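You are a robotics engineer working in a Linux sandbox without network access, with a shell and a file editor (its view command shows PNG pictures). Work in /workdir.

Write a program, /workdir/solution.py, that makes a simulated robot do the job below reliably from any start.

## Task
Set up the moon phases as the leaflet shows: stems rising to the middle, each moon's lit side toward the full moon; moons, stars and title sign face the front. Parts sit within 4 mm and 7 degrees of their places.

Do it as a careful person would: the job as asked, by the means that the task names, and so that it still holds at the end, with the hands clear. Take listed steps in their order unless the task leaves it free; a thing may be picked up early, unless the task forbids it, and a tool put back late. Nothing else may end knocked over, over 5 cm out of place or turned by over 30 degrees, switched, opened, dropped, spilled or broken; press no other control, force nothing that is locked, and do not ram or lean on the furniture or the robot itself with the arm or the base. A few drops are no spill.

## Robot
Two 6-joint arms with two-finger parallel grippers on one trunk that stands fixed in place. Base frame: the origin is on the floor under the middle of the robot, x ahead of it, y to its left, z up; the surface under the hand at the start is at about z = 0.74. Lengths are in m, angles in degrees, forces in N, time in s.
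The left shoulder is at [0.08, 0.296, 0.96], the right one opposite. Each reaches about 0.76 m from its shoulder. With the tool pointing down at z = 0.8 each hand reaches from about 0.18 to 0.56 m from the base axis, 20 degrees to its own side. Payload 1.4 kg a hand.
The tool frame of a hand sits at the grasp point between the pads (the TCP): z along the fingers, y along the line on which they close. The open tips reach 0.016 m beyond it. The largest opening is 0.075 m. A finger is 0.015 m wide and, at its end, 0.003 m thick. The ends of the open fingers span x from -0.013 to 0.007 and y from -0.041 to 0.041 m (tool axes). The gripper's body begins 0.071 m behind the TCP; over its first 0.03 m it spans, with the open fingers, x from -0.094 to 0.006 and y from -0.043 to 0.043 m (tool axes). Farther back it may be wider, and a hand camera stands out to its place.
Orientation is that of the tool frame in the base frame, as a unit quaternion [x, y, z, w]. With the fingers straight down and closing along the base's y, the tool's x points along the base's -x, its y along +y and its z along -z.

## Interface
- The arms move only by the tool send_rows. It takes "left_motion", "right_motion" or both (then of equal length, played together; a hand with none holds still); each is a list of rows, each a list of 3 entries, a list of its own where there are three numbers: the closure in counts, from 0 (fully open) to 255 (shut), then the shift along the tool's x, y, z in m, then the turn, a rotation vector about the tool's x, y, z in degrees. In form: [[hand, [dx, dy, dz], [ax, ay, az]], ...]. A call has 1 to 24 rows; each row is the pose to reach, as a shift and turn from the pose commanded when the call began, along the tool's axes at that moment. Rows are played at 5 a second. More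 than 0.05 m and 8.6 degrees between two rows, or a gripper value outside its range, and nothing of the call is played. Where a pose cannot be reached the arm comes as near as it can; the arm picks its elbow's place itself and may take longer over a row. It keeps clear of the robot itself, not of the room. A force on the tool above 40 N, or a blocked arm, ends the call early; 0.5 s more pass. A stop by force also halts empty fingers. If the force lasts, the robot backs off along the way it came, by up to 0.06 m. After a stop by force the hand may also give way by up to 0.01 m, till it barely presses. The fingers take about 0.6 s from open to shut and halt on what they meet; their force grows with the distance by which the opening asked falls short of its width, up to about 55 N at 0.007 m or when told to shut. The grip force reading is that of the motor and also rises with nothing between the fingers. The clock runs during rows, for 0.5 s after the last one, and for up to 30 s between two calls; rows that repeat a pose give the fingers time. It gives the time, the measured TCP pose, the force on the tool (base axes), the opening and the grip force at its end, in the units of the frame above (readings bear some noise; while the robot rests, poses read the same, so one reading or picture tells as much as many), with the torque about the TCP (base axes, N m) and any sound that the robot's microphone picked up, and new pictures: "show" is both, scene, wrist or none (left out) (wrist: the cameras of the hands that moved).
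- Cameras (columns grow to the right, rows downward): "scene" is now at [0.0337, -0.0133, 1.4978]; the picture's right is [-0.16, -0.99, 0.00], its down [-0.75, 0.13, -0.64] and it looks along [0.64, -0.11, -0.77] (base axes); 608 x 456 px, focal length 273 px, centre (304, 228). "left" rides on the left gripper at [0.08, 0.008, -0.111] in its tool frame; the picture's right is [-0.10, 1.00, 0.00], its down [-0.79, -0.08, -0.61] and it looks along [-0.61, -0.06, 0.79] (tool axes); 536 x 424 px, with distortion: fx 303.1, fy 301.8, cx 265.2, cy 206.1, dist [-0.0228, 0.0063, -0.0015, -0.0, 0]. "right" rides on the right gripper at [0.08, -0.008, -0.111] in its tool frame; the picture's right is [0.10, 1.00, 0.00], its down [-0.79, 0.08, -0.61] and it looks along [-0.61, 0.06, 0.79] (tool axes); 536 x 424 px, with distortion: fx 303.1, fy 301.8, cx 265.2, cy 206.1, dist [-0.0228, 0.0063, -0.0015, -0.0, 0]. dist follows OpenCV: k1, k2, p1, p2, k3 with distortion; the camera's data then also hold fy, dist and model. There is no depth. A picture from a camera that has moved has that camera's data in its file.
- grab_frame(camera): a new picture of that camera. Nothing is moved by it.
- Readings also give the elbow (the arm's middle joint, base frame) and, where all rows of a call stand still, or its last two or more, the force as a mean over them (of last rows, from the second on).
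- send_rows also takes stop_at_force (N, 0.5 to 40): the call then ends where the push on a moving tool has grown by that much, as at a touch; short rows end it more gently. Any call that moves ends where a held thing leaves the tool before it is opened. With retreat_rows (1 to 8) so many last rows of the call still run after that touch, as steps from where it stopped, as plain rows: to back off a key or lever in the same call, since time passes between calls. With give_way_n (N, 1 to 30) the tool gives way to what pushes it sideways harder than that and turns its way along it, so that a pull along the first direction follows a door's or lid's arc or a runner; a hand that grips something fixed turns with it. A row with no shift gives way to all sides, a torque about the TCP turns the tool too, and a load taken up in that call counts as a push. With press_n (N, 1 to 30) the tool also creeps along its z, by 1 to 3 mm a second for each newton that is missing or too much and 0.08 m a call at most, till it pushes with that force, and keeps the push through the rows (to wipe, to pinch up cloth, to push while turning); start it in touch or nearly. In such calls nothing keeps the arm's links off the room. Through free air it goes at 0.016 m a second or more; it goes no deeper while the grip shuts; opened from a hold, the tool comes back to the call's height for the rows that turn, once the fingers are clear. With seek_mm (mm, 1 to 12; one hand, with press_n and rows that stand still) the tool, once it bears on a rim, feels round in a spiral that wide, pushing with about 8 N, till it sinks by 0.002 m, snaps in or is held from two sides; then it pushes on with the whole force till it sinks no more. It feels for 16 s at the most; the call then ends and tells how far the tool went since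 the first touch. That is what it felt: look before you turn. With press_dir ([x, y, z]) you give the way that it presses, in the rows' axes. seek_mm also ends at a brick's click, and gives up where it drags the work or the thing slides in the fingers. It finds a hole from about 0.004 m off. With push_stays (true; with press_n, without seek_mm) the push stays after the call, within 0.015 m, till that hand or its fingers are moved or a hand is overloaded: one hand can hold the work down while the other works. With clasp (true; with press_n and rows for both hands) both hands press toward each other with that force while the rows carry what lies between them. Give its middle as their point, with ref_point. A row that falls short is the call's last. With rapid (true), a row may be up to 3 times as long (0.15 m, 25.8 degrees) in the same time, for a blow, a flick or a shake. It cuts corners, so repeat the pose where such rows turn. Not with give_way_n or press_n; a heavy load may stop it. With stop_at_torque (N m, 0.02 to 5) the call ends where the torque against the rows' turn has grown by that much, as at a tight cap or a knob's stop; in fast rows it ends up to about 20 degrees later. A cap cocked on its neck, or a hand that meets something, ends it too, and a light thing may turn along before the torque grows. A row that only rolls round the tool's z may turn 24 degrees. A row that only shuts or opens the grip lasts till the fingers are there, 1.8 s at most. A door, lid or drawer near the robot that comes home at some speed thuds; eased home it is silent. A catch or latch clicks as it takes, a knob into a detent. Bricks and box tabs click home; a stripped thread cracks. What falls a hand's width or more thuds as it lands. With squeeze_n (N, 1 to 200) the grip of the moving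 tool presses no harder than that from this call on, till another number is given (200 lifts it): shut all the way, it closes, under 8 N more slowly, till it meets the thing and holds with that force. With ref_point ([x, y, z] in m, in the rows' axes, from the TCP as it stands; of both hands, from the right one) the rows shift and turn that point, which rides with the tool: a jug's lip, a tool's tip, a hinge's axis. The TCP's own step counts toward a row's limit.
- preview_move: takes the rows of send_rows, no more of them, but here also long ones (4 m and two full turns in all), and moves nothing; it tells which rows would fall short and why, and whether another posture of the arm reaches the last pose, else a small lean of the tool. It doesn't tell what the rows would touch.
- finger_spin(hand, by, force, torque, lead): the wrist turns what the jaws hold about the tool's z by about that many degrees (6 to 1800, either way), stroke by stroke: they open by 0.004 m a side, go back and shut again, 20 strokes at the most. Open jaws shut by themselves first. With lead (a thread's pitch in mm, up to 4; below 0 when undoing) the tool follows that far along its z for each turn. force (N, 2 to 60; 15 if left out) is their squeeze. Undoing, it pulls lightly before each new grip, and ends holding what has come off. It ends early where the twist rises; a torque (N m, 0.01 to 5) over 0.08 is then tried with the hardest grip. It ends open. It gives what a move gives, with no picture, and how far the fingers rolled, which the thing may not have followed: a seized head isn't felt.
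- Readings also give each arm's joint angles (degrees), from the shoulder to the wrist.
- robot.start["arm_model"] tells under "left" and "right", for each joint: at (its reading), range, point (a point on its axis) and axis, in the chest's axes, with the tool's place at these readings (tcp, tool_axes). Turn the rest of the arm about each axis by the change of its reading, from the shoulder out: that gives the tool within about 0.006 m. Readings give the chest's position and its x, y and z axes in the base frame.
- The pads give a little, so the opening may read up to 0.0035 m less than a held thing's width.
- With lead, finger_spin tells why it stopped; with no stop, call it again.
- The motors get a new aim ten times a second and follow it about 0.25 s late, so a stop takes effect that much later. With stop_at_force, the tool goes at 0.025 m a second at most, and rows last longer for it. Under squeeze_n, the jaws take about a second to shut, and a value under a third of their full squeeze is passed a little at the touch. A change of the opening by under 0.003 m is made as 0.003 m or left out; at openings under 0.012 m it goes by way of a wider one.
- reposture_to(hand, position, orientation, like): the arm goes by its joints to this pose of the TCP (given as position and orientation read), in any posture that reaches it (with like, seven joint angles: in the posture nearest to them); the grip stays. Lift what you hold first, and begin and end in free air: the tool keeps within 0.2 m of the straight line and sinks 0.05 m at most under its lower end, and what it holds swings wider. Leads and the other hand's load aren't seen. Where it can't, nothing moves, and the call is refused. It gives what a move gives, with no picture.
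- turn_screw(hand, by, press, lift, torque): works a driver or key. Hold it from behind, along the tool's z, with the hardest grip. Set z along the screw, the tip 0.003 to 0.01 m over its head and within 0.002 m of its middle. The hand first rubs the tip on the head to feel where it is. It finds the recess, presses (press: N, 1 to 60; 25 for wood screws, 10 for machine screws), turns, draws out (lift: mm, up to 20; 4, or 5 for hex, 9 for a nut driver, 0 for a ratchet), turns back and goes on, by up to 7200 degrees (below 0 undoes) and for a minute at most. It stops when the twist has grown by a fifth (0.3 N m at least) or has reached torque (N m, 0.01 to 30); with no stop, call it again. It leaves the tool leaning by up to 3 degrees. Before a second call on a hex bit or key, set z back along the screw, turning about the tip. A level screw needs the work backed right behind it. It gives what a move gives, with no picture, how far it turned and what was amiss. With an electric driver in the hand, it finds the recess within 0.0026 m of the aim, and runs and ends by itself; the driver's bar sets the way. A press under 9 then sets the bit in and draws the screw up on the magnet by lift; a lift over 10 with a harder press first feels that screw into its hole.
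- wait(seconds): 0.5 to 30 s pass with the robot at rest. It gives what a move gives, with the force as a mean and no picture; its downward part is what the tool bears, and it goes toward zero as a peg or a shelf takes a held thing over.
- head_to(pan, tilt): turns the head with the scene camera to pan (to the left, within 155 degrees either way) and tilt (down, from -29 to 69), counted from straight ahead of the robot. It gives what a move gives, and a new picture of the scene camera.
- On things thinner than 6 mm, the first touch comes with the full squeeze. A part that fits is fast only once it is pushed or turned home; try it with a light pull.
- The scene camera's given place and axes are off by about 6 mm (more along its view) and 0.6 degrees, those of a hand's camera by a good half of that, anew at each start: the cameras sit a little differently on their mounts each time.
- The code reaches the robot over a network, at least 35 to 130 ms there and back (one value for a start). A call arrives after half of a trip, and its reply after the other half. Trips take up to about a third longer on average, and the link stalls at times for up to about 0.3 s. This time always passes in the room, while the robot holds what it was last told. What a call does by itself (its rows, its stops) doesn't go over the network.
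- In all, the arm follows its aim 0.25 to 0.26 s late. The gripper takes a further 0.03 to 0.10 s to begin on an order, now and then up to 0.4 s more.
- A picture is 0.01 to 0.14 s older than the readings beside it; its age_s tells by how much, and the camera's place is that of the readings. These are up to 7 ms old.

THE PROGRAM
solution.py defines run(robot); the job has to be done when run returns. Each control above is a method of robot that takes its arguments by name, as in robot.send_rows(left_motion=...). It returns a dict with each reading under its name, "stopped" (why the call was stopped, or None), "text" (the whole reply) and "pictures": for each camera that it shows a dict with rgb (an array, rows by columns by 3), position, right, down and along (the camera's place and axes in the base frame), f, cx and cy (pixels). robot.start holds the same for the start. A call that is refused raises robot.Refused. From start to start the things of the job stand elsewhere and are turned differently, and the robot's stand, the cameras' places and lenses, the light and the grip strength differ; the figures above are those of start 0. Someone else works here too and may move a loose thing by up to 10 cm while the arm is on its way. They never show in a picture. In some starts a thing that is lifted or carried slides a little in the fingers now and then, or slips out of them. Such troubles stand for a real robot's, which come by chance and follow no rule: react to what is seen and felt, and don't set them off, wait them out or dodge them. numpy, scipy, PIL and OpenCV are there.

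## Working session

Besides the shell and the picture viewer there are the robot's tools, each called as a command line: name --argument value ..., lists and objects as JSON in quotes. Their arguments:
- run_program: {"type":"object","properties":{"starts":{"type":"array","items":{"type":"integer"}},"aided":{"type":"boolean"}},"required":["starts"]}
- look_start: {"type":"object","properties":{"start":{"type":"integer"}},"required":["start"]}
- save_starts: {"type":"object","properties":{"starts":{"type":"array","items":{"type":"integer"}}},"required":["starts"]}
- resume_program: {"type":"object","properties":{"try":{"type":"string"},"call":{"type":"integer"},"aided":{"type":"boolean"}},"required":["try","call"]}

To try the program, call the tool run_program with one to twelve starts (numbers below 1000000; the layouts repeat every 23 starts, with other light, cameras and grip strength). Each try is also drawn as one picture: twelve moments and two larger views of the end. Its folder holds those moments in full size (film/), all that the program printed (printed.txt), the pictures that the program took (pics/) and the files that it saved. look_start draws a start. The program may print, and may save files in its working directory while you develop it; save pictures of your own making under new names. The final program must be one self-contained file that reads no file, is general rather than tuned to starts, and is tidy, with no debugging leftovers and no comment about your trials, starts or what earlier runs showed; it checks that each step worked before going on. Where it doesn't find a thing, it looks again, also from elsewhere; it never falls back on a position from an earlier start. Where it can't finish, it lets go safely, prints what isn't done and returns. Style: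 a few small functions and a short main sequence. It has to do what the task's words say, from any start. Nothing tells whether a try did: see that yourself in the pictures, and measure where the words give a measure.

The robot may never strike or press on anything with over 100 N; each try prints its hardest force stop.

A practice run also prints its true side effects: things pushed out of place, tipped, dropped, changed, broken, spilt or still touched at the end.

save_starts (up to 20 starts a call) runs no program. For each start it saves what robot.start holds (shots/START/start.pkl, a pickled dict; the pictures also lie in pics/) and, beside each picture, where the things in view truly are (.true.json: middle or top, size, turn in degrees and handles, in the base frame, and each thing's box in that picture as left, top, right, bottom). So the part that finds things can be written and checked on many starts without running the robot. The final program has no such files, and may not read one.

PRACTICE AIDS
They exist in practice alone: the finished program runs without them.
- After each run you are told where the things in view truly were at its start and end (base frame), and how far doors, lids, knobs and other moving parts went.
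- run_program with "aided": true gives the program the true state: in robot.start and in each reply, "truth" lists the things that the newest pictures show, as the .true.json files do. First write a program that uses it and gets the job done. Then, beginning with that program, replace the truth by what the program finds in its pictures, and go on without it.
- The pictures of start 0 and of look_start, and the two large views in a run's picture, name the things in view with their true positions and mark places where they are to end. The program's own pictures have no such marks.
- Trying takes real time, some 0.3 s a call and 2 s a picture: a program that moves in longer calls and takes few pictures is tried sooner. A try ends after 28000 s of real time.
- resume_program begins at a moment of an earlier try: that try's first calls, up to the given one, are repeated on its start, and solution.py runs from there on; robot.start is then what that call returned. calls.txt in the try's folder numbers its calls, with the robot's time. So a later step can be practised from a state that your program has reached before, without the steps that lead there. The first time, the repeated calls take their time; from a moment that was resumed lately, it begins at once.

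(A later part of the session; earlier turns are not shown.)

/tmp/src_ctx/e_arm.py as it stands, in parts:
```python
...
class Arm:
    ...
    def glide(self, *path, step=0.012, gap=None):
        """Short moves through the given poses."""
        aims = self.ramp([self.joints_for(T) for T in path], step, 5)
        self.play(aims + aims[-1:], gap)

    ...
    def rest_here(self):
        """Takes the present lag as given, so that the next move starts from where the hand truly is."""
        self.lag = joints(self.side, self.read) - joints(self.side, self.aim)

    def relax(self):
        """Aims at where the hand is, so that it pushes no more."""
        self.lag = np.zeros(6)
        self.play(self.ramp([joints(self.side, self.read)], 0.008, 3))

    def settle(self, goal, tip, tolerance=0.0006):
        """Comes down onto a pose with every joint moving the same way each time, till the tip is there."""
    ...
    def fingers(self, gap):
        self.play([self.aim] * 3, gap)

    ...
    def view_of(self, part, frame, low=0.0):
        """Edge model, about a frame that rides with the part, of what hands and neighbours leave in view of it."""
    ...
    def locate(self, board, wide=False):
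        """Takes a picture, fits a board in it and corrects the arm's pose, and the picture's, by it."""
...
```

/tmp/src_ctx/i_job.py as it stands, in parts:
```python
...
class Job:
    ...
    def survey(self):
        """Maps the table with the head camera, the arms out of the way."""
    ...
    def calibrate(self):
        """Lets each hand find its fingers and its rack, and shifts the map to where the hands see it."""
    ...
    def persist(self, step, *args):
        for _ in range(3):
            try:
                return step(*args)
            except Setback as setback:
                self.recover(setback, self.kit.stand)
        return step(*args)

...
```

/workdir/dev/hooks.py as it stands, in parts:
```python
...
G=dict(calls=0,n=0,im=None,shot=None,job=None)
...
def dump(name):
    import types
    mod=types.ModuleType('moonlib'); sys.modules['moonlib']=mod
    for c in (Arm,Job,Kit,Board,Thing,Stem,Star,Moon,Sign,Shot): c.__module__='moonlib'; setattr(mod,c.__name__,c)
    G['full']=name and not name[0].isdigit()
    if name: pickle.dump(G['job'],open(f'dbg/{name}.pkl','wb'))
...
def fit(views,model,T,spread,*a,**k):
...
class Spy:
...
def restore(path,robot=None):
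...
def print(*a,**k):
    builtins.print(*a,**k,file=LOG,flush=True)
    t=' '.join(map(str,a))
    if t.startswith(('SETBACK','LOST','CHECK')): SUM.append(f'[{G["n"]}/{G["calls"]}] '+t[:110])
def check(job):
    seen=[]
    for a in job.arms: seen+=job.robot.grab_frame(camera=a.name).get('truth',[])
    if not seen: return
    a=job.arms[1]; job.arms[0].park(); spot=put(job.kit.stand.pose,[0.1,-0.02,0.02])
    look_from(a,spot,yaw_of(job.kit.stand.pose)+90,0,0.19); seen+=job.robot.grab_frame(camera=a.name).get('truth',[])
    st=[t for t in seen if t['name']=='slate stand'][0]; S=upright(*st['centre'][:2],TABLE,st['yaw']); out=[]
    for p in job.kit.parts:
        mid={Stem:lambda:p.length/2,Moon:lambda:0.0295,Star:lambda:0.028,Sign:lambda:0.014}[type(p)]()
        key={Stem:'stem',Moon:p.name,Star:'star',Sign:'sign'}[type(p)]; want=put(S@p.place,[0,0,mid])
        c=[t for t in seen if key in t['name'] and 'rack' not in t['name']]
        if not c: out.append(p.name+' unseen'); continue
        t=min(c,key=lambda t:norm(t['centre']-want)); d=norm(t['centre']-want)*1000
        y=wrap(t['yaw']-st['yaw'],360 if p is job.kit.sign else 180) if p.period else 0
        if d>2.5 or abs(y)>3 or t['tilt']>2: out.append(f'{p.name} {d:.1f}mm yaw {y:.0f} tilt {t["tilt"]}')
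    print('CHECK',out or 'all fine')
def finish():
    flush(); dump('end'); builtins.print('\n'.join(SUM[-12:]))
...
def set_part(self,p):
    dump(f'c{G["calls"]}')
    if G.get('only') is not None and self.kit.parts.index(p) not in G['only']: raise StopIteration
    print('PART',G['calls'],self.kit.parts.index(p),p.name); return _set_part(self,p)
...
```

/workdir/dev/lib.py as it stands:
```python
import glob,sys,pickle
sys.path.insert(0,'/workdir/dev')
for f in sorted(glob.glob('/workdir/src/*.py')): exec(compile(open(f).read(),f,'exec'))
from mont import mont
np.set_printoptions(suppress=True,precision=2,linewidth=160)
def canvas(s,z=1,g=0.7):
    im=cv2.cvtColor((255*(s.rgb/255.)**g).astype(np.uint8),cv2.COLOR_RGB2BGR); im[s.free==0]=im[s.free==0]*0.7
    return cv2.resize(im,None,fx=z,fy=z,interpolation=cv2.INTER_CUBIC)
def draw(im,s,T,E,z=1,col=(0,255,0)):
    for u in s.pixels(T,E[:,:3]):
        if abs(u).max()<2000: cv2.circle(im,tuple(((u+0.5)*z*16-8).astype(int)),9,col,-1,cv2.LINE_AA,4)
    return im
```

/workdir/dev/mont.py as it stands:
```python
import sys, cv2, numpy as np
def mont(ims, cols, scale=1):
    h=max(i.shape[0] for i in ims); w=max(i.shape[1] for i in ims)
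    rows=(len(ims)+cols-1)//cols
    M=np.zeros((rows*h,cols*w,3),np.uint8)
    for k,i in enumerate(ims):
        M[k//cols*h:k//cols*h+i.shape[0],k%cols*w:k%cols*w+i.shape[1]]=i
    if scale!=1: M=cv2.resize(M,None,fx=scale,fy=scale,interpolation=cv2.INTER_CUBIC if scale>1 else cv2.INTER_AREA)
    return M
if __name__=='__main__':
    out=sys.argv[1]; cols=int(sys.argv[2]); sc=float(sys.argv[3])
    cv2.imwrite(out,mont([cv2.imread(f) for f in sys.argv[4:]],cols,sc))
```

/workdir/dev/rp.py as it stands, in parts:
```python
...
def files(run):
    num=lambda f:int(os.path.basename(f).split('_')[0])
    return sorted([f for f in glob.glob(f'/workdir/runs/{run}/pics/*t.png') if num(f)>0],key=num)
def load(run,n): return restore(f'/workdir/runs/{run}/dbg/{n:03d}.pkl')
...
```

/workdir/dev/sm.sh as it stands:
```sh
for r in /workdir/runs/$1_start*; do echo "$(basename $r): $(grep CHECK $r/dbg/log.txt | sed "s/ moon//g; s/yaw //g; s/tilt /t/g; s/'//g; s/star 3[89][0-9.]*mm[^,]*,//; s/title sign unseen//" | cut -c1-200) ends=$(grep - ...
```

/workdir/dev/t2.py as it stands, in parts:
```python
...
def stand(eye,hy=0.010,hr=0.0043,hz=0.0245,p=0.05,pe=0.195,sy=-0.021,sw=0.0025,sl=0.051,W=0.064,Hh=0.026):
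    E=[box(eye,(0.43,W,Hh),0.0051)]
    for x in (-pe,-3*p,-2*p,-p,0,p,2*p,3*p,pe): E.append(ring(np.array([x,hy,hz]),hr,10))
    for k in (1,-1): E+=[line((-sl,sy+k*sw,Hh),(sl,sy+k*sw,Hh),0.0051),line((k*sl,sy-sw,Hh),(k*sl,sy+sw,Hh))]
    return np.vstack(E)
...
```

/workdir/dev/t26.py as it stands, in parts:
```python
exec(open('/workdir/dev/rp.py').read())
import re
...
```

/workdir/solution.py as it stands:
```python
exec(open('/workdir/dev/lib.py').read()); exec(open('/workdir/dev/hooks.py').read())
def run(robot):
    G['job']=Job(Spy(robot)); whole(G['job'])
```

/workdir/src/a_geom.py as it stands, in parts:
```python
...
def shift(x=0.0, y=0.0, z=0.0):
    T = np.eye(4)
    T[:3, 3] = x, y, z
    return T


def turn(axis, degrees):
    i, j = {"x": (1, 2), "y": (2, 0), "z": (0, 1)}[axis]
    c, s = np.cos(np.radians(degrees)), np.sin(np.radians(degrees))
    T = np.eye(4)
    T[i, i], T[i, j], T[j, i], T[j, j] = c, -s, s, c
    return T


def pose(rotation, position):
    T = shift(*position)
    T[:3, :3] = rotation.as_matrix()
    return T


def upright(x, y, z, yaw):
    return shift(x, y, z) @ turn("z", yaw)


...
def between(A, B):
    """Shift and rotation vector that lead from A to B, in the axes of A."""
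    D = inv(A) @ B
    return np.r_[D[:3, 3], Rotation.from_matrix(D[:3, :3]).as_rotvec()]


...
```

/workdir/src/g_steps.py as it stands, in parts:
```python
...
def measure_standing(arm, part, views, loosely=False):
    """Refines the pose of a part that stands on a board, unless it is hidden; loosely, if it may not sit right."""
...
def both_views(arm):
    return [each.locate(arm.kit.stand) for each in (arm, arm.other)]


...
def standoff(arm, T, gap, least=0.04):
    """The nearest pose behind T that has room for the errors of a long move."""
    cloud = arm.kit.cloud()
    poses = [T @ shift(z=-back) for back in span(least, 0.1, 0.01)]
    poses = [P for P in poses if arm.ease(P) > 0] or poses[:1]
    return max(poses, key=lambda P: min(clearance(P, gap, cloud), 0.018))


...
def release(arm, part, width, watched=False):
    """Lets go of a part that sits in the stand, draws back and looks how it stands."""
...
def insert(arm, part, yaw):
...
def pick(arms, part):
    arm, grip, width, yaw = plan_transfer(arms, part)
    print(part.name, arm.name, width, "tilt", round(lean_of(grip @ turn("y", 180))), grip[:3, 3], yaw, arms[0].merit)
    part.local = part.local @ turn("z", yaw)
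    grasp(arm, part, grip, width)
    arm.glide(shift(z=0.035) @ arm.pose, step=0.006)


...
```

```bash
cd /workdir && cat > dev/sol_sign3.py <<'E'
exec(open('/workdir/dev/lib.py').read()); exec(open('/workdir/dev/hooks.py').read())
_cloud=Kit.cloud
def ghost(self,*skip):
    return np.vstack([_cloud(self,*skip)]+[put(self.stand.pose@p.place,p.points) for p in self.parts[:-1]])
def tell(job,tag):
    seen=[]
    for n in ('left','right','scene'): seen+=job.robot.grab_frame(camera=n).get('truth',[])
    st=[t for t in seen if t['name']=='slate stand']; c=[t for t in seen if t['name']=='title sign']
    if st and c:
        S=upright(*st[0]['centre'][:2],TABLE,st[0]['yaw'])
        builtins.print(tag,(put(inv(S@job.kit.sign.place),c[0]['centre'])*1000).round(1),'tilt',c[0]['tilt'],c[0].get('foot_top_z'))
    else: builtins.print(tag,'unseen')
def run(robot):
    job=G['job']=Job(Spy(robot)); kit=job.kit; sign=kit.sign
    try:
        job.survey(); job.calibrate(); job.survey(); job.persist(job.bring_stand); job.first_sight=job.survey(); Kit.cloud=ghost; dump(f'c{G["calls"]}')
        pick(job.arms,sign); arm=sign.on; insert(arm,sign,0); dump(f'c{G["calls"]}'); builtins.print('ckpt',G['calls'])
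        tell(job,'in'); arm.relax(); tell(job,'relaxed'); arm.fingers(0.004+SPARE); tell(job,'opened')
        sign.on,sign.local=kit.stand,sign.place
        arm.glide(arm.pose @ shift(z=-0.025), standoff(arm, arm.pose, arm.gap)); tell(job,'back')
        job.robot.wait(seconds=10); tell(job,'later')
        measure_standing(arm, sign, both_views(arm), loosely=True); arm.log("stands", between(sign.place, sign.local))
        dump(f'c{G["calls"]}'); builtins.print('ckpt',G['calls'])
    finally: finish()
E
cp dev/sol_sign3.py solution.py
```

```text
(no output)
```

run_program --starts '[22,243]' --aided true

```text
start 22: the program ran to its end; ended at 190 s after 148 calls; force stops 0; side effects: none; picture: runs/068_start22/film.png
truly, at the start (base frame, m): slate stand middle [0.508, 0.054, 0.753], turned -84.0 degrees; shortest stem middle [0.404, -0.282, 0.769], turned 99.0 degrees; crescent moon middle [0.526, 0.338, 0.783], turned -82.0 degrees; short stem middle [0.459, -0.217, 0.78], turned 99.0 degrees; tall stem middle [0.541, -0.315, 0.791], turned 99.0 degrees; gibbous moon middle [0.448, 0.391, 0.783], turned 174.0 degrees; tallest stem middle [0.532, -0.261, 0.802], turned 99.0 degrees; tall stem middle [0.477, -0.326, 0.791], turned 99.0 degrees; gibbous moon middle [0.587, 0.336, 0.783], turned 98.0 degrees; short stem middle [0.524, -0.207, 0.78], turned 99.0 degrees; half moon middle [0.468, 0.32, 0.783], turned 98.0 degrees; shortest stem middle [0.395, -0.227, 0.769], turned 99.0 degrees; crescent moon middle [0.515, 0.417, 0.783], turned -82.0 degrees; star pin middle [0.413, -0.336, 0.772], turned -81.0 degrees; star pin middle [0.468, -0.271, 0.772], turned -81.0 degrees; title sign middle [0.349, 0.028, 0.76], turned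 -87.0 degrees
truly, at the end (base frame, m): slate stand middle [0.433, 0.06, 0.753], turned -73.0 degrees; crescent moon middle [0.526, 0.338, 0.783], turned -82.0 degrees; short stem middle [0.459, -0.217, 0.78], turned 99.0 degrees; half moon middle [0.638, 0.408, 0.783], turned 98.0 degrees; gibbous moon middle [0.448, 0.391, 0.783], turned 174.0 degrees; tallest stem middle [0.532, -0.261, 0.802], turned 99.0 degrees; full moon middle [0.563, 0.398, 0.783], turned -20.0 degrees; gibbous moon middle [0.587, 0.336, 0.783], turned 98.0 degrees; half moon middle [0.468, 0.32, 0.783], turned 98.0 degrees; crescent moon middle [0.515, 0.417, 0.783], turned -82.0 degrees; star pin middle [0.468, -0.271, 0.772], turned -81.0 degrees; title sign middle [0.413, 0.053, 0.772], turned -73.0 degrees; slotted block middle [0.348, 0.029, 0.747], turned -87.0 degrees; stem rack middle [0.471, -0.271, 0.749], turned -81.0 degrees; leaflet middle [0.741, 0.035, 0.873], turned -74.0 degrees; moon rack middle [0.551, 0.377, 0.752], turned -82.0 degrees
ckpt 127
in [ 1.2 -2.4 17. ] tilt 12 [0.761, 0.79]
relaxed [ 1.2 -2.4 17. ] tilt 12 [0.761, 0.79]
opened [ 0.8 -0.2 14. ] tilt 1 [0.758, 0.786]
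back [ 0.8 -0.2 14. ] tilt 0 [0.758, 0.786]
later [ 0.8 -0.2 14. ] tilt 0 [0.758, 0.786]
ckpt 148

start 243: the program ran to its end; ended at 194 s after 150 calls; force stops 0; side effects: none; picture: runs/068_start243/film.png
truly, at the start (base frame, m): slate stand middle [0.236, -0.057, 0.753], turned 106.0 degrees; shortest stem middle [0.401, -0.342, 0.769], turned 115.0 degrees; crescent moon middle [0.43, 0.314, 0.783], turned -109.0 degrees; short stem middle [0.436, -0.265, 0.78], turned 115.0 degrees; half moon middle [0.562, 0.328, 0.783], turned 71.0 degrees; tall stem middle [0.542, -0.337, 0.791], turned 115.0 degrees; gibbous moon middle [0.386, 0.389, 0.783], turned 78.0 degrees; tallest stem middle [0.519, -0.287, 0.802], turned 115.0 degrees; full moon middle [0.509, 0.361, 0.783], turned -109.0 degrees; tall stem middle [0.483, -0.364, 0.791], turned 115.0 degrees; gibbous moon middle [0.484, 0.286, 0.783], turned 71.0 degrees; short stem middle [0.495, -0.237, 0.78], turned 115.0 degrees; half moon middle [0.38, 0.31, 0.783], turned 102.0 degrees; shortest stem middle [0.378, -0.293, 0.769], turned 115.0 degrees; crescent moon middle [0.456, 0.39, 0.783], turned -109.0 degrees; star pin middle [0.424, -0.392, 0.772], turned -65.0 degrees
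truly, at the end (base frame, m): slate stand middle [0.338, 0.002, 0.753], turned -90.0 degrees; shortest stem middle [0.401, -0.342, 0.769], turned 115.0 degrees; crescent moon middle [0.43, 0.314, 0.783], turned -109.0 degrees; half moon middle [0.562, 0.328, 0.783], turned 71.0 degrees; tall stem middle [0.542, -0.337, 0.791], turned 115.0 degrees; tallest stem middle [0.519, -0.287, 0.802], turned 115.0 degrees; full moon middle [0.509, 0.361, 0.783], turned -109.0 degrees; gibbous moon middle [0.484, 0.286, 0.783], turned 71.0 degrees; short stem middle [0.495, -0.237, 0.78], turned 115.0 degrees; half moon middle [0.38, 0.31, 0.783], turned 102.0 degrees; shortest stem middle [0.378, -0.293, 0.769], turned 115.0 degrees; title sign middle [0.317, 0.002, 0.772], turned -90.0 degrees; slotted block middle [0.446, -0.062, 0.747], turned -100.0 degrees; moon rack middle [0.47, 0.338, 0.752], turned -109.0 degrees; leaflet middle [0.751, -0.107, 0.873], turned -87.0 degrees; stem rack middle [0.462, -0.314, 0.749], turned -65.0 degrees
ckpt 129
in [-0. -3. 17.] tilt 12 [0.761, 0.79]
relaxed [-0. -3. 17.] tilt 12 [0.761, 0.79]
opened [-0.  0. 14.] tilt 1 [0.758, 0.786]
back [-0.  0. 14.] tilt 0 [0.758, 0.786]
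later [-0.  0. 14.] tilt 0 [0.758, 0.786]
ckpt 150
```

```bash
cd /workdir && grep -H "stands\| ends " runs/068*/dbg/log.txt | sed 's/  */ /g'; for r in 065_start231 065_start232 065_start234 065_start236 065_start238 065_start240 067_start237 067_start242 067_start247; do echo $r $(sed -n '/title sign left\|title sign right/,$p' runs/$r/dbg/log.txt | grep "stands\| ends \|^title" | head -4 | sed 's/  */ /g; s/title sign//; s/0.004 tilt//'); done
```

```text
runs/068_start22/dbg/log.txt: ends [-50.39 0.01 11.53 49.36 2.08 4.72]
runs/068_start22/dbg/log.txt: ends [-50.39 0.6 11.21 49.34 2.46 4.17]
runs/068_start22/dbg/log.txt: ends [-49.87 0.84 4.93 50.12 1.36 3.25]
runs/068_start22/dbg/log.txt: [38] l stands [ 0.2 0.1 -0.5 -0.3 -0.1 -0.1]
runs/068_start243/dbg/log.txt: ends [-50.2 0.9 2.23 49.78 0.35 4.25]
runs/068_start243/dbg/log.txt: [29] r stands [-0. 0. -0.1 -0.2 0. -0.2]
065_start231 right 0 [-0.02 -0. 0.03] 0 0.8749381048209344 ends [-49.78 0.93 3.69 50.22 0.7 3.45] [312] r stands [-0. -0. 0.9 -0.2 0. -0.3]
065_start232 right 0 [-0.02 -0. 0.03] 0 0.8525898352307708 ends [-50.85 0.5 4.77 49.15 0.65 4.19] [315] r stands [ 0.1 0.2 -0.3 -1.8 0. -0.1]
065_start234 right 10 [ 0.02 -0. 0.03] 0 0.6927043021449452 ends [-50.27 1.09 3.35 49.73 0.5 3.65] [406] r stands [-0.3 0.1 -0.7 -3. 0. -0.5] [418] l stands [ 0.2 -0.2 -0.4 -0.3 0.4 -0.8]
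065_start236 left 0 [0.02 0. 0.03] 0 0.9512786765643619 ends [-49.28 0.52 5.05 50.7 0.92 3.17] [312] l stands [ 0.4 -0.1 -0.9 -0.9 0. 0.3]
065_start238 right 10 [ 0.02 -0. 0.03] 0 0.7386533630564215 ends [-47.92 1.22 2.94 52.06 0.48 4.77] [283] r stands [-0. 0.1 0. -2.2 -0. -0.4]
065_start240 left 10 [-0.02 0. 0.03] 0 0.8497977358467742 ends [-49.6 0.54 5.18 50.4 0.85 4.18] [322] l stands [ 0.2 -0.2 -2.1 -4.2 0. -0. ]
067_start237 right 0 [-0.02 -0. 0.03] 0 0.852901998530762 ends [-50.12 1.15 3.25 49.88 0.75 3.45] [352] r stands [-1.1 0. 0.7 0.2 0.1 -0.4]
067_start242 left 10 [-0.02 0. 0.03] 0 0.8645812335330265 ends [-50.33 0.54 4.5 49.67 0.72 3.37] [306] l stands [-0.5 -0.2 -0.2 -0.9 0. 0.1]
067_start247 right 0 [-0.02 -0. 0.03] 0 0.9127818409687938 ends [-49.89 1.04 3.18 50.09 0.57 4.67] [301] r stands [-1.4 0.1 2. 0.6 0. -0.3] [311] r stands [-1.1 -0.9 0.2 0.2 0.1 21.4]
```

```bash
cd /workdir && sed -n '1,/^def run/p' dev/sol_sign3.py | head -n -1 > dev/sign_head.py && cat > solution.py <<'E'
exec(open('/workdir/dev/sign_head.py').read())
def run(robot):
    job=restore('/workdir/runs/068_start243/dbg/c129.pkl',Spy(robot)); kit=job.kit; sign=kit.sign; Kit.cloud=ghost
    try:
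        arm=sign.on
        release(arm,sign,arm.opening,True); tell(job,'released'); arm.log("stands", between(sign.place, sign.local))
    finally: finish()
E
```

```text
(no output)
```

resume_program --try "068_start243" --call 129 --aided true

```text
start 243: the program ran to its end; ended at 183 s after 8 calls; force stops 0; side effects: none; picture: runs/069_start243/film.png
truly, at the start (base frame, m): slate stand middle [0.236, -0.057, 0.753], turned 106.0 degrees; shortest stem middle [0.401, -0.342, 0.769], turned 115.0 degrees; crescent moon middle [0.43, 0.314, 0.783], turned -109.0 degrees; short stem middle [0.436, -0.265, 0.78], turned 115.0 degrees; half moon middle [0.562, 0.328, 0.783], turned 71.0 degrees; tall stem middle [0.542, -0.337, 0.791], turned 115.0 degrees; gibbous moon middle [0.386, 0.389, 0.783], turned 78.0 degrees; tallest stem middle [0.519, -0.287, 0.802], turned 115.0 degrees; full moon middle [0.509, 0.361, 0.783], turned -109.0 degrees; tall stem middle [0.483, -0.364, 0.791], turned 115.0 degrees; gibbous moon middle [0.484, 0.286, 0.783], turned 71.0 degrees; short stem middle [0.495, -0.237, 0.78], turned 115.0 degrees; half moon middle [0.38, 0.31, 0.783], turned 102.0 degrees; shortest stem middle [0.378, -0.293, 0.769], turned 115.0 degrees; crescent moon middle [0.456, 0.39, 0.783], turned -109.0 degrees; star pin middle [0.424, -0.392, 0.772], turned -65.0 degrees
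truly, at the end (base frame, m): slate stand middle [0.338, 0.002, 0.753], turned -90.0 degrees; shortest stem middle [0.401, -0.342, 0.769], turned 115.0 degrees; crescent moon middle [0.43, 0.314, 0.783], turned -109.0 degrees; half moon middle [0.562, 0.328, 0.783], turned 71.0 degrees; tall stem middle [0.542, -0.337, 0.791], turned 115.0 degrees; tallest stem middle [0.519, -0.287, 0.802], turned 115.0 degrees; full moon middle [0.509, 0.361, 0.783], turned -109.0 degrees; gibbous moon middle [0.484, 0.286, 0.783], turned 71.0 degrees; short stem middle [0.495, -0.237, 0.78], turned 115.0 degrees; half moon middle [0.38, 0.31, 0.783], turned 102.0 degrees; shortest stem middle [0.378, -0.293, 0.769], turned 115.0 degrees; title sign middle [0.316, 0.002, 0.772], turned -90.0 degrees; slotted block middle [0.446, -0.062, 0.747], turned -100.0 degrees; moon rack middle [0.47, 0.338, 0.752], turned -109.0 degrees; leaflet middle [0.751, -0.107, 0.873], turned -87.0 degrees; stem rack middle [0.462, -0.314, 0.749], turned -65.0 degrees
released [-0. -1. 14.] tilt 6 [0.758, 0.786]
```

```bash
cd /workdir && cat runs/069*/dbg/log.txt; ls runs/069*/dbg runs/069*/pics; cat dev/dv.py; sed -n '/^def fit/,/^def search/p' src/b_vision.py
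```

```text
  [1] r stand q 0.81 [-4.4  0.5 -1.5  1.2 -0.2 -0. ]
  [2] l stand q 0.77 [-1.4  0.3 -1.2  0.2  0.2 -0.3]
  [2] r stands [-1.   0.1  1.2  0.8 -0.  -0.2]
  [2] r stands [-1.   0.1  1.2  0.8 -0.  -0.2]
runs/069_start243/dbg:
001.jpg
001.pkl
002.jpg
002.pkl
end.pkl
log.txt

runs/069_start243/pics:
155_left.json
155_left.png
159_right.json
159_right.png
160_left.json
160_left.png
161_left.json
161_left.png
162_right.json
162_right.png
163_scene.json
163_scene.png
import cv2,sys,glob
sys.path.insert(0,'/workdir/dev')
from mont import mont
d=sorted(glob.glob(f'/workdir/runs/{int(sys.argv[1]):03d}_*' if '_' not in sys.argv[1] else f'/workdir/runs/*{sys.argv[1]}'))[0]; cols=int(sys.argv[2]); sc=float(sys.argv[3])
cv2.imwrite('/workdir/v/a.png',mont([cv2.imread(f'{d}/dbg/{int(n):03d}.jpg') for n in sys.argv[4:]],cols,sc))
def fit(views, model, T, spread, reaches=(8, 5, 3, 2, 2), start=None, least=16):
    """Refines the pose T of a model in some pictures; also gives the share of it that lies on edges."""
    terms = [(shot, model, lambda x: T @ nudge(x)) for shot in views]
    x, tally = adjust(terms, spread, between(T, T if start is None else start), 0, reaches)
    return T @ nudge(x), share(tally.sum(0), least)


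def edge_maps(shot):
    """For eight directions, how much each pixel speaks for or against an edge."""
    log = np.log(cv2.GaussianBlur(shot.rgb, (0, 0), 1.0) + 12)
    gx, gy = cv2.Sobel(log, -1, 1, 0) / 8, cv2.Sobel(log, -1, 0, 1) / 8
    maps = np.stack([norm(gx * np.cos(a) + gy * np.sin(a), axis=2) for a in np.arange(8, dtype=np.float32) * np.pi / 8])
    maps = np.clip(maps - 0.7 * np.roll(maps, 4, 0), 0, 0.07) / 0.07 * shot.likely - 0.3
    return np.stack([cv2.dilate(m, np.ones((3, 3))) for m in maps]) * shot.free


def edge_cells(shot, T, edges):
    """Where edge points fall in the edge maps: direction, row and column."""
    at, _, across = edge_pixels(shot, T, edges)
    return np.c_[(np.arctan2(across[:, 1], across[:, 0]) * 8 / np.pi).round() % 8, at[:, ::-1].round()].astype(int)


def votes(shot, edges, poses):
    """How well the edges lie on the picture's in each of many poses."""
    maps = edge_maps(shot)
    cells = edge_cells(shot, np.eye(4), np.vstack([moved(T, edges) for T in poses])).clip(0, np.array(maps.shape) - 1)
    return maps[tuple(cells.T)].reshape(len(poses), -1).sum(1)


def slider(shot, reach):
    """A function that gives the votes for edges in a pose, for every shift in the picture of up to reach pixels."""
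    maps, size = np.pad(edge_maps(shot), [(0, 0)] + [(2 * reach, 2 * reach)] * 2), 2 * reach + 1

    def slid(T, edges):
        cells, total = edge_cells(shot, T, edges) + [0, reach, reach], np.zeros((size, size), np.float32)
        inside = ((cells >= 0) & (cells < np.array(maps.shape) - [0, 2 * reach, 2 * reach])).all(1)
        for k, v, u in cells[inside]:
            total += maps[k, v:v + size, u:u + size]
        return total, inside
    return slid


def sweep(shot, model, T, reach, turns=(0,), zooms=(1,)):
    """Slides the model over the picture, up to reach pixels; gives the best pose for each turn and zoom."""
    slid, edges, results = slider(shot, reach), model(shot.eye(T)), []
    for angle, zoom in itertools.product(turns, zooms):
        M = turn("z", angle) @ inv(shot.camera) @ T
        M[:3, 3] /= zoom
        total, inside = slid(shot.camera @ M, edges)
        if inside.any():
            slide = np.array(np.unravel_index(total.argmax(), total.shape))[::-1] - reach
            M[:2, 3] += slide / shot.focal * np.median(put(M, edges[inside, :3])[:, 2])
            results.append((total.max(), shot.camera @ M))
    return [M for _, M in sorted(results, key=lambda r: -r[0])]


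def hunt(views, model, centre, attitudes, shifts):
    """Tries a model about a centre in each attitude with all shifts; gives the best pose for each, the best first."""
    offsets = [(shot.pixels(shift(*centre), shifts) - shot.pixels(np.eye(4), centre)).round().astype(int) for shot in views]
    reach, results = min(abs(np.array(offsets)).max(), 110), []
    sliders = [slider(shot, reach) for shot in views]
    cells = [(offset.clip(-reach, reach) + reach) @ [1, 2 * reach + 1] for offset in offsets]
    for attitude in attitudes:
        T, total = shift(*centre) @ attitude, 0
        for shot, slid, cell in zip(views, sliders, cells):
            eye = shot.eye(T)
            edges = model(eye)
            broadside = norm(np.cross(edges[:, 3:], eye / norm(eye)), axis=1)
            total += slid(T, edges[np.diff(np.cumsum(broadside).round(), prepend=0) > 0])[0].take(cell)
        results.append((total.max(), shift(*shifts[total.argmax()]) @ T))
    return [T for _, T in sorted(results, key=lambda r: -r[0])]


def search(shot, model, T, spread, reach, turns=(0,), zooms=(1,)):
```

```bash
cd /workdir && python - <<'E'
import cv2,numpy as np
a=cv2.imread('runs/069_start243/dbg/001.jpg'); b=cv2.imread('runs/069_start243/dbg/002.jpg')
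cv2.imwrite('v/a.png',cv2.resize(np.hstack([a,b]),None,fx=0.8,fy=0.8))
E
```

```text
(no output)
```

View /workdir/v/a.png

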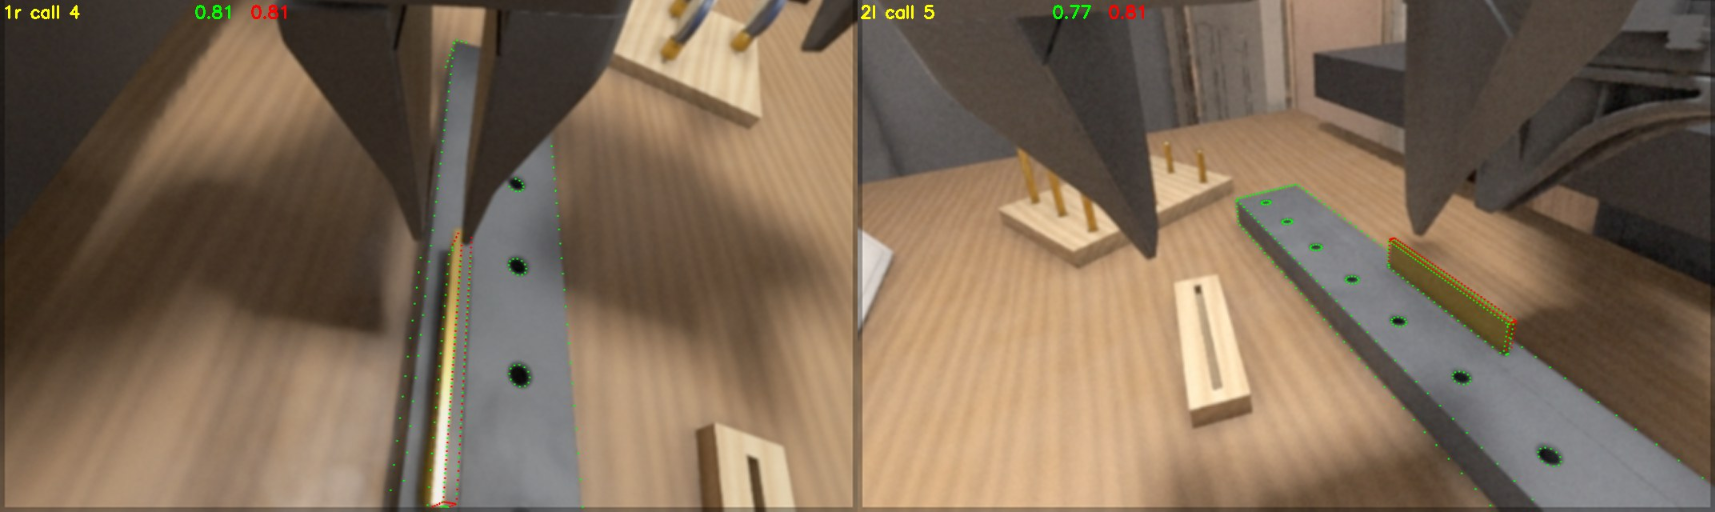

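```bash
cd /workdir && cat > dev/sol_sign4.py <<'E'
exec(open('/workdir/dev/sign_head.py').read())
def run(robot):
    job=restore(PKL,Spy(robot)); kit=job.kit; sign=kit.sign; Kit.cloud=ghost
    try:
        arm=sign.on; local=sign.local; hold=arm.pose
        for gaps in VARS:
            sign.on,sign.local=kit.stand,sign.place
            arm.relax()
            for g in gaps: arm.fingers(g)
            arm.glide(arm.pose @ shift(z=-0.025), standoff(arm, arm.pose, arm.gap)); tell(job,str(gaps))
            both_views(arm); dump(f'c{G["calls"]}')
            arm.glide(hold@shift(z=-0.02)); arm.settle(shift(z=-0.003)@hold,[0,0,0],0.001); arm.fingers(0); arm.rest_here()
            sign.on,sign.local=arm,local
            arm.glide(shift(z=0.005)@arm.pose,step=0.003); tell(job,'   held')
    finally: finish()
E
cat > solution.py <<'E'
PKL='/workdir/runs/068_start243/dbg/c129.pkl'; VARS=[(0.0125,0.024),(0.024,),(0.0125,0.024),(0.024,),(0.0125,0.024),(0.024,),(0.0114,)]
exec(open('/workdir/dev/sol_sign4.py').read())
E
```

```text
(no output)
```

resume_program --try "068_start243" --call 129 --aided true

```text
start 243: the program ran to its end; ended at 286 s after 119 calls; force stops 0; side effects: moon plate is still touched; picture: runs/070_start243/film.png
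truly, at the start (base frame, m): slate stand middle [0.236, -0.057, 0.753], turned 106.0 degrees; shortest stem middle [0.401, -0.342, 0.769], turned 115.0 degrees; crescent moon middle [0.43, 0.314, 0.783], turned -109.0 degrees; short stem middle [0.436, -0.265, 0.78], turned 115.0 degrees; half moon middle [0.562, 0.328, 0.783], turned 71.0 degrees; tall stem middle [0.542, -0.337, 0.791], turned 115.0 degrees; gibbous moon middle [0.386, 0.389, 0.783], turned 78.0 degrees; tallest stem middle [0.519, -0.287, 0.802], turned 115.0 degrees; full moon middle [0.509, 0.361, 0.783], turned -109.0 degrees; tall stem middle [0.483, -0.364, 0.791], turned 115.0 degrees; gibbous moon middle [0.484, 0.286, 0.783], turned 71.0 degrees; short stem middle [0.495, -0.237, 0.78], turned 115.0 degrees; half moon middle [0.38, 0.31, 0.783], turned 102.0 degrees; shortest stem middle [0.378, -0.293, 0.769], turned 115.0 degrees; crescent moon middle [0.456, 0.39, 0.783], turned -109.0 degrees; star pin middle [0.424, -0.392, 0.772], turned -65.0 degrees
truly, at the end (base frame, m): slate stand middle [0.337, 0.002, 0.754], turned -90.0 degrees; shortest stem middle [0.401, -0.342, 0.769], turned 115.0 degrees; crescent moon middle [0.43, 0.314, 0.783], turned -109.0 degrees; half moon middle [0.562, 0.328, 0.783], turned 71.0 degrees; tall stem middle [0.542, -0.337, 0.791], turned 115.0 degrees; tallest stem middle [0.519, -0.287, 0.802], turned 115.0 degrees; full moon middle [0.509, 0.361, 0.783], turned -109.0 degrees; tall stem middle [0.483, -0.364, 0.791], turned 115.0 degrees; gibbous moon middle [0.484, 0.286, 0.783], turned 71.0 degrees; short stem middle [0.495, -0.237, 0.78], turned 115.0 degrees; half moon middle [0.38, 0.31, 0.783], turned 102.0 degrees; shortest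 stem middle [0.378, -0.293, 0.769], turned 115.0 degrees; star pin middle [0.424, -0.392, 0.772], turned -65.0 degrees; title sign middle [0.314, 0.002, 0.773], turned -90.0 degrees; slotted block middle [0.446, -0.062, 0.747], turned -100.0 degrees; moon rack middle [0.47, 0.338, 0.752], turned -109.0 degrees
(0.0125, 0.024) [-0.  0. 14.] tilt 0 [0.758, 0.786]
   held [-0. -1. 14.] tilt 9 [0.758, 0.786]
(0.024,) [-0.  0. 14.] tilt 0 [0.758, 0.786]
   held [-0. -2. 14.] tilt 10 [0.758, 0.787]
(0.0125, 0.024) [-0.  0. 14.] tilt 0 [0.758, 0.786]
   held [-0. -2. 14.] tilt 10 [0.758, 0.787]
(0.024,) [-0.  0. 14.] tilt 0 [0.758, 0.786]
   held [-0. -2. 14.] tilt 10 [0.758, 0.787]
(0.0125, 0.024) [-0.  1. 14.] tilt 0 [0.758, 0.786]
   held [-0. -1. 14.] tilt 11 [0.758, 0.786]
(0.024,) [-0.  1. 14.] tilt 0 [0.758, 0.786]
   held [-0. -2. 14.] tilt 9 [0.758, 0.787]
(0.0114,) [-0.  0. 14.] tilt 0 [0.758, 0.786]
   held [-0. -2. 14.] tilt 10 [0.758, 0.787]
```

```bash
cd /workdir && cat dev/rp.py dev/ed.py; sed -n '/^def adjust/,/^def fit/p' src/b_vision.py; sed -n '/^def share/,/^def /p' src/b_vision.py
```

```text
exec(open('/workdir/dev/lib.py').read()); exec(open('/workdir/dev/hooks.py').read())
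print=builtins.print
def shot_of(run,job,n):
    name,calls,d=job.last; s=object.__new__(Shot); s.__dict__.update(d)
    rgb=cv2.cvtColor(cv2.imread(files(run)[n-1]),cv2.COLOR_BGR2RGB)
    s.rgb=cv2.GaussianBlur(rgb.astype(np.float32),(0,0),0.7); s.free=np.pad(np.ones(np.array(rgb.shape[:2])-6,np.uint8),3); s.likely=np.ones(s.free.shape,np.float32); return s
def files(run):
    num=lambda f:int(os.path.basename(f).split('_')[0])
    return sorted([f for f in glob.glob(f'/workdir/runs/{run}/pics/*t.png') if num(f)>0],key=num)
def load(run,n): return restore(f'/workdir/runs/{run}/dbg/{n:03d}.pkl')
def pair(run,n):
    """state and both located views for a both_views whose second picture is n"""
    j0=load(run,n-1); s0=shot_of(run,j0,n-1); j=load(run,n); s1=shot_of(run,j,n)
    obs=[a for a in j.arms if a.name==j.last[0]][0]; arm=obs.other
    s0.camera=arm.pose@arm.mount; obs.look=lambda: s1; obs.locate(j.kit.stand)
    return j,arm,[s0,s1]
def crop(s,T,E,z=6,r=45,cols=((0,0,255),)):
    c=s.pixels(T[0],E[0][:,:3]).mean(0).round().astype(int); im=canvas(s,z,0.7)
    for t,e,col in zip(T,E,cols): draw(im,s,t,e,z,col)
    im=np.pad(im,((r*z,r*z),(r*z,r*z),(0,0))); c=np.clip(c,0,[535,423])
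    return cv2.rotate(im[c[1]*z:(c[1]+2*r)*z,c[0]*z:(c[0]+2*r)*z],cv2.ROTATE_180)
def sub(f,a,b):
    f='/workdir/src/'+f; s=open(f).read(); assert a in s,(f,a); open(f,'w').write(s.replace(a,b))
def cut(f,a,b,new):
    f='/workdir/src/'+f; s=open(f).read(); i=s.index(a); j=s.index(b,i) if b else len(s); open(f,'w').write(s[:i]+new+s[j:])
def adjust(terms, spread, x, expected=0, reaches=(8, 5, 3, 2, 2)):
    """Refines shifts and turns x, off by about spread (m and degrees), till edge models lie on their pictures.

    A term is a picture, a model and the model's pose as a function of x. Also gives, for each term, how many
    of its points lie on edges and how many are in view.
    """
    stiffness = np.diag(2 / (spread * np.resize(np.repeat([1, np.pi / 180], 3), len(x))) ** 2)
    for reach in reaches:
        edges = [model(shot.eye(placed(x))) for shot, model, placed in terms]
        found = [find_edges(shot, placed(x), e, reach) for (shot, _, placed), e in zip(terms, edges)]
        weight = np.concatenate([f[2] for f in found])

        def misses(y):
            return [((shot.pixels(placed(y), e[:, :3]) - f[0]) * f[1]).sum(1)
                    for (shot, _, placed), e, f in zip(terms, edges, found)]
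        miss = np.concatenate(misses(x))
        J = np.stack([np.concatenate(misses(x + step)) - miss for step in np.eye(len(x)) * 1e-5], 1) / 1e-5
        for _ in range(4):
            w = weight / (1 + (miss / (0.4 * reach)) ** 2) ** 2
            step = -np.linalg.solve(J.T @ (J * w[:, None]) + stiffness, J.T @ (w * miss) + stiffness @ (x - expected))
            x, miss = x + step, miss + J @ step
    return x, np.array([((f[2] * (abs(miss) < 1)).sum(), f[3].sum()) for f, miss in zip(found, misses(x))])


def share(tally, least=16):
    return tally[..., 0] / np.maximum(tally[..., 1], least)


def fit(views, model, T, spread, reaches=(8, 5, 3, 2, 2), start=None, least=16):
def share(tally, least=16):
    return tally[..., 0] / np.maximum(tally[..., 1], least)


def fit(views, model, T, spread, reaches=(8, 5, 3, 2, 2), start=None, least=16):
```

```bash
cd /workdir && cat > dev/t28.py <<'E'
exec(open('/workdir/dev/rp.py').read())
cases=[('069_start243',2),('068_start243',29),('068_start22',38),('065_start231',312),('065_start232',315),('065_start234',406),('065_start236',312),('065_start238',283),('065_start240',322),('067_start237',352),('067_start242',306),('067_start243',313),('067_start247',301)]
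for run,n in cases:
    try:
        j0=load(run,n-1); 
        F=files(run)
        if run[:3] in('068','069'):
            def ff(run,F=F): return F
            # pictures taken by tell() are in the list too: match by call number
            calls={int(os.path.basename(f).split('_')[0]):f for f in F}
        def so(job,n):
            name,calls,d=job.last; s=object.__new__(Shot); s.__dict__.update(d)
            cand=[f for f in F if name in f]
            f=min(cand,key=lambda f:norm(np.array(json.load(open(f[:-3]+'json'))['position'])-(job.arms[name=='right'].read@job.arms[name=='right'].mount)[:3,3])+1e-7*abs(F.index(f)-(len(F) if run[:3] in('068',) else n-1)))
            rgb=cv2.cvtColor(cv2.imread(f),cv2.COLOR_BGR2RGB)
            s.rgb=cv2.GaussianBlur(rgb.astype(np.float32),(0,0),0.7); s.free=np.pad(np.ones(np.array(rgb.shape[:2])-6,np.uint8),3); s.likely=np.ones(s.free.shape,np.float32); return s
        s0=so(j0,n-1); j=load(run,n); s1=so(j,n)
        obs=[a for a in j.arms if a.name==j.last[0]][0]; arm=obs.other
        s0.camera=arm.pose@arm.mount; obs.look=lambda: s1; obs.locate(j.kit.stand)
        sign=j.kit.sign; model=arm.view_of(sign,sign.pose,0.010); out=[]
        for views in ([s0],[s1],[s0,s1]):
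            r=[fit(views,model,sign.pose@shift(y=lean/14000)@turn('x',lean),[0.001,0.0003,0.0003,1,0.2,0.3],(3,2,2)) for lean in (-6.5,0,6.5)]
            out.append(' '.join('%.2f'%q for _,q in r))
        print(run,' | '.join(out))
    except Exception as e: print(run,repr(e))
E
python dev/t28.py
```

```text
069_start243 NameError("name 'json' is not defined")
068_start243 NameError("name 'json' is not defined")
068_start22 NameError("name 'json' is not defined")
065_start231 NameError("name 'json' is not defined")
065_start232 NameError("name 'json' is not defined")
065_start234 NameError("name 'json' is not defined")
065_start236 NameError("name 'json' is not defined")
065_start238 NameError("name 'json' is not defined")
065_start240 NameError("name 'json' is not defined")
067_start237 NameError("name 'json' is not defined")
067_start242 NameError("name 'json' is not defined")
067_start243 NameError("name 'json' is not defined")
067_start247 NameError("name 'json' is not defined")
```

```bash
cd /workdir && sed -i '1a import json' dev/t28.py && python dev/t28.py
```

```text
  [0] l stand q 0.77 [-1.4  0.3 -1.2  0.2  0.2 -0.3]
069_start243 0.44 0.92 0.71 | 0.48 0.86 0.86 | 0.46 0.80 0.75
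  [0] l stand q 0.70 [-0.9  0.8 -0.2  0.   0.3 -0.3]
068_start243 0.45 0.94 0.42 | 0.13 0.22 0.24 | 0.30 0.54 0.34
  [0] r stand q 0.79 [-0.7 -0.1  0.6 -0.   0.1  0. ]
068_start22 0.66 0.93 0.74 | 0.74 0.80 0.44 | 0.66 0.85 0.59
  [0] l stand q 0.71 [ 1.3  0.8  0.7 -0.1 -0.3  0.1]
065_start231 0.44 0.86 0.90 | 0.11 0.20 0.39 | 0.27 0.47 0.64
  [0] l stand q 0.69 [ 0.1 -0.1 -0.8  0.2 -0.5  0.3]
065_start232 0.42 0.41 0.77 | 0.46 0.40 0.61 | 0.30 0.46 0.68
  [0] l stand q 0.68 [-0.2 -0.1 -0.1 -0.1 -0.1  0. ]
065_start234 0.29 0.43 0.60 | 0.35 0.36 0.76 | 0.25 0.39 0.68
  [0] r stand q 0.70 [ 0.1 -0.2  0.3  0.   0.   0.1]
065_start236 0.43 0.87 0.61 | 0.34 0.36 0.36 | 0.43 0.63 0.52
  [0] l stand q 0.74 [-0.4  0.6 -0.3 -0.  -0.1  0.1]
065_start238 0.28 0.58 0.62 | 0.56 0.50 0.66 | 0.54 0.56 0.67
  [0] r stand q 0.59 [ 1.6 -0.7  1.5  0.1 -0.   0.1]
065_start240 0.22 0.64 0.93 | 0.03 0.12 0.38 | 0.12 0.34 0.60
  [0] l stand q 0.76 [-0.2  0.9  0.  -0.1  0.  -0.2]
067_start237 0.32 0.79 0.87 | 0.17 0.26 0.40 | 0.26 0.48 0.65
  [0] r stand q 0.69 [ 1.2 -0.6  0.7  0.1 -0.2  0. ]
067_start242 0.37 0.93 0.48 | 0.28 0.32 0.29 | 0.31 0.61 0.41
  [0] l stand q 0.61 [ 1.3  0.4  0.1 -0.3 -0.   0.1]
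067_start243 0.24 0.72 0.90 | 0.58 0.64 0.69 | 0.27 0.69 0.81
  [0] l stand q 0.79 [ 0.1  0.9 -0.2  0.  -0.1 -0.2]
067_start247 0.42 0.54 0.90 | 0.24 0.48 0.38 | 0.35 0.52 0.66
```

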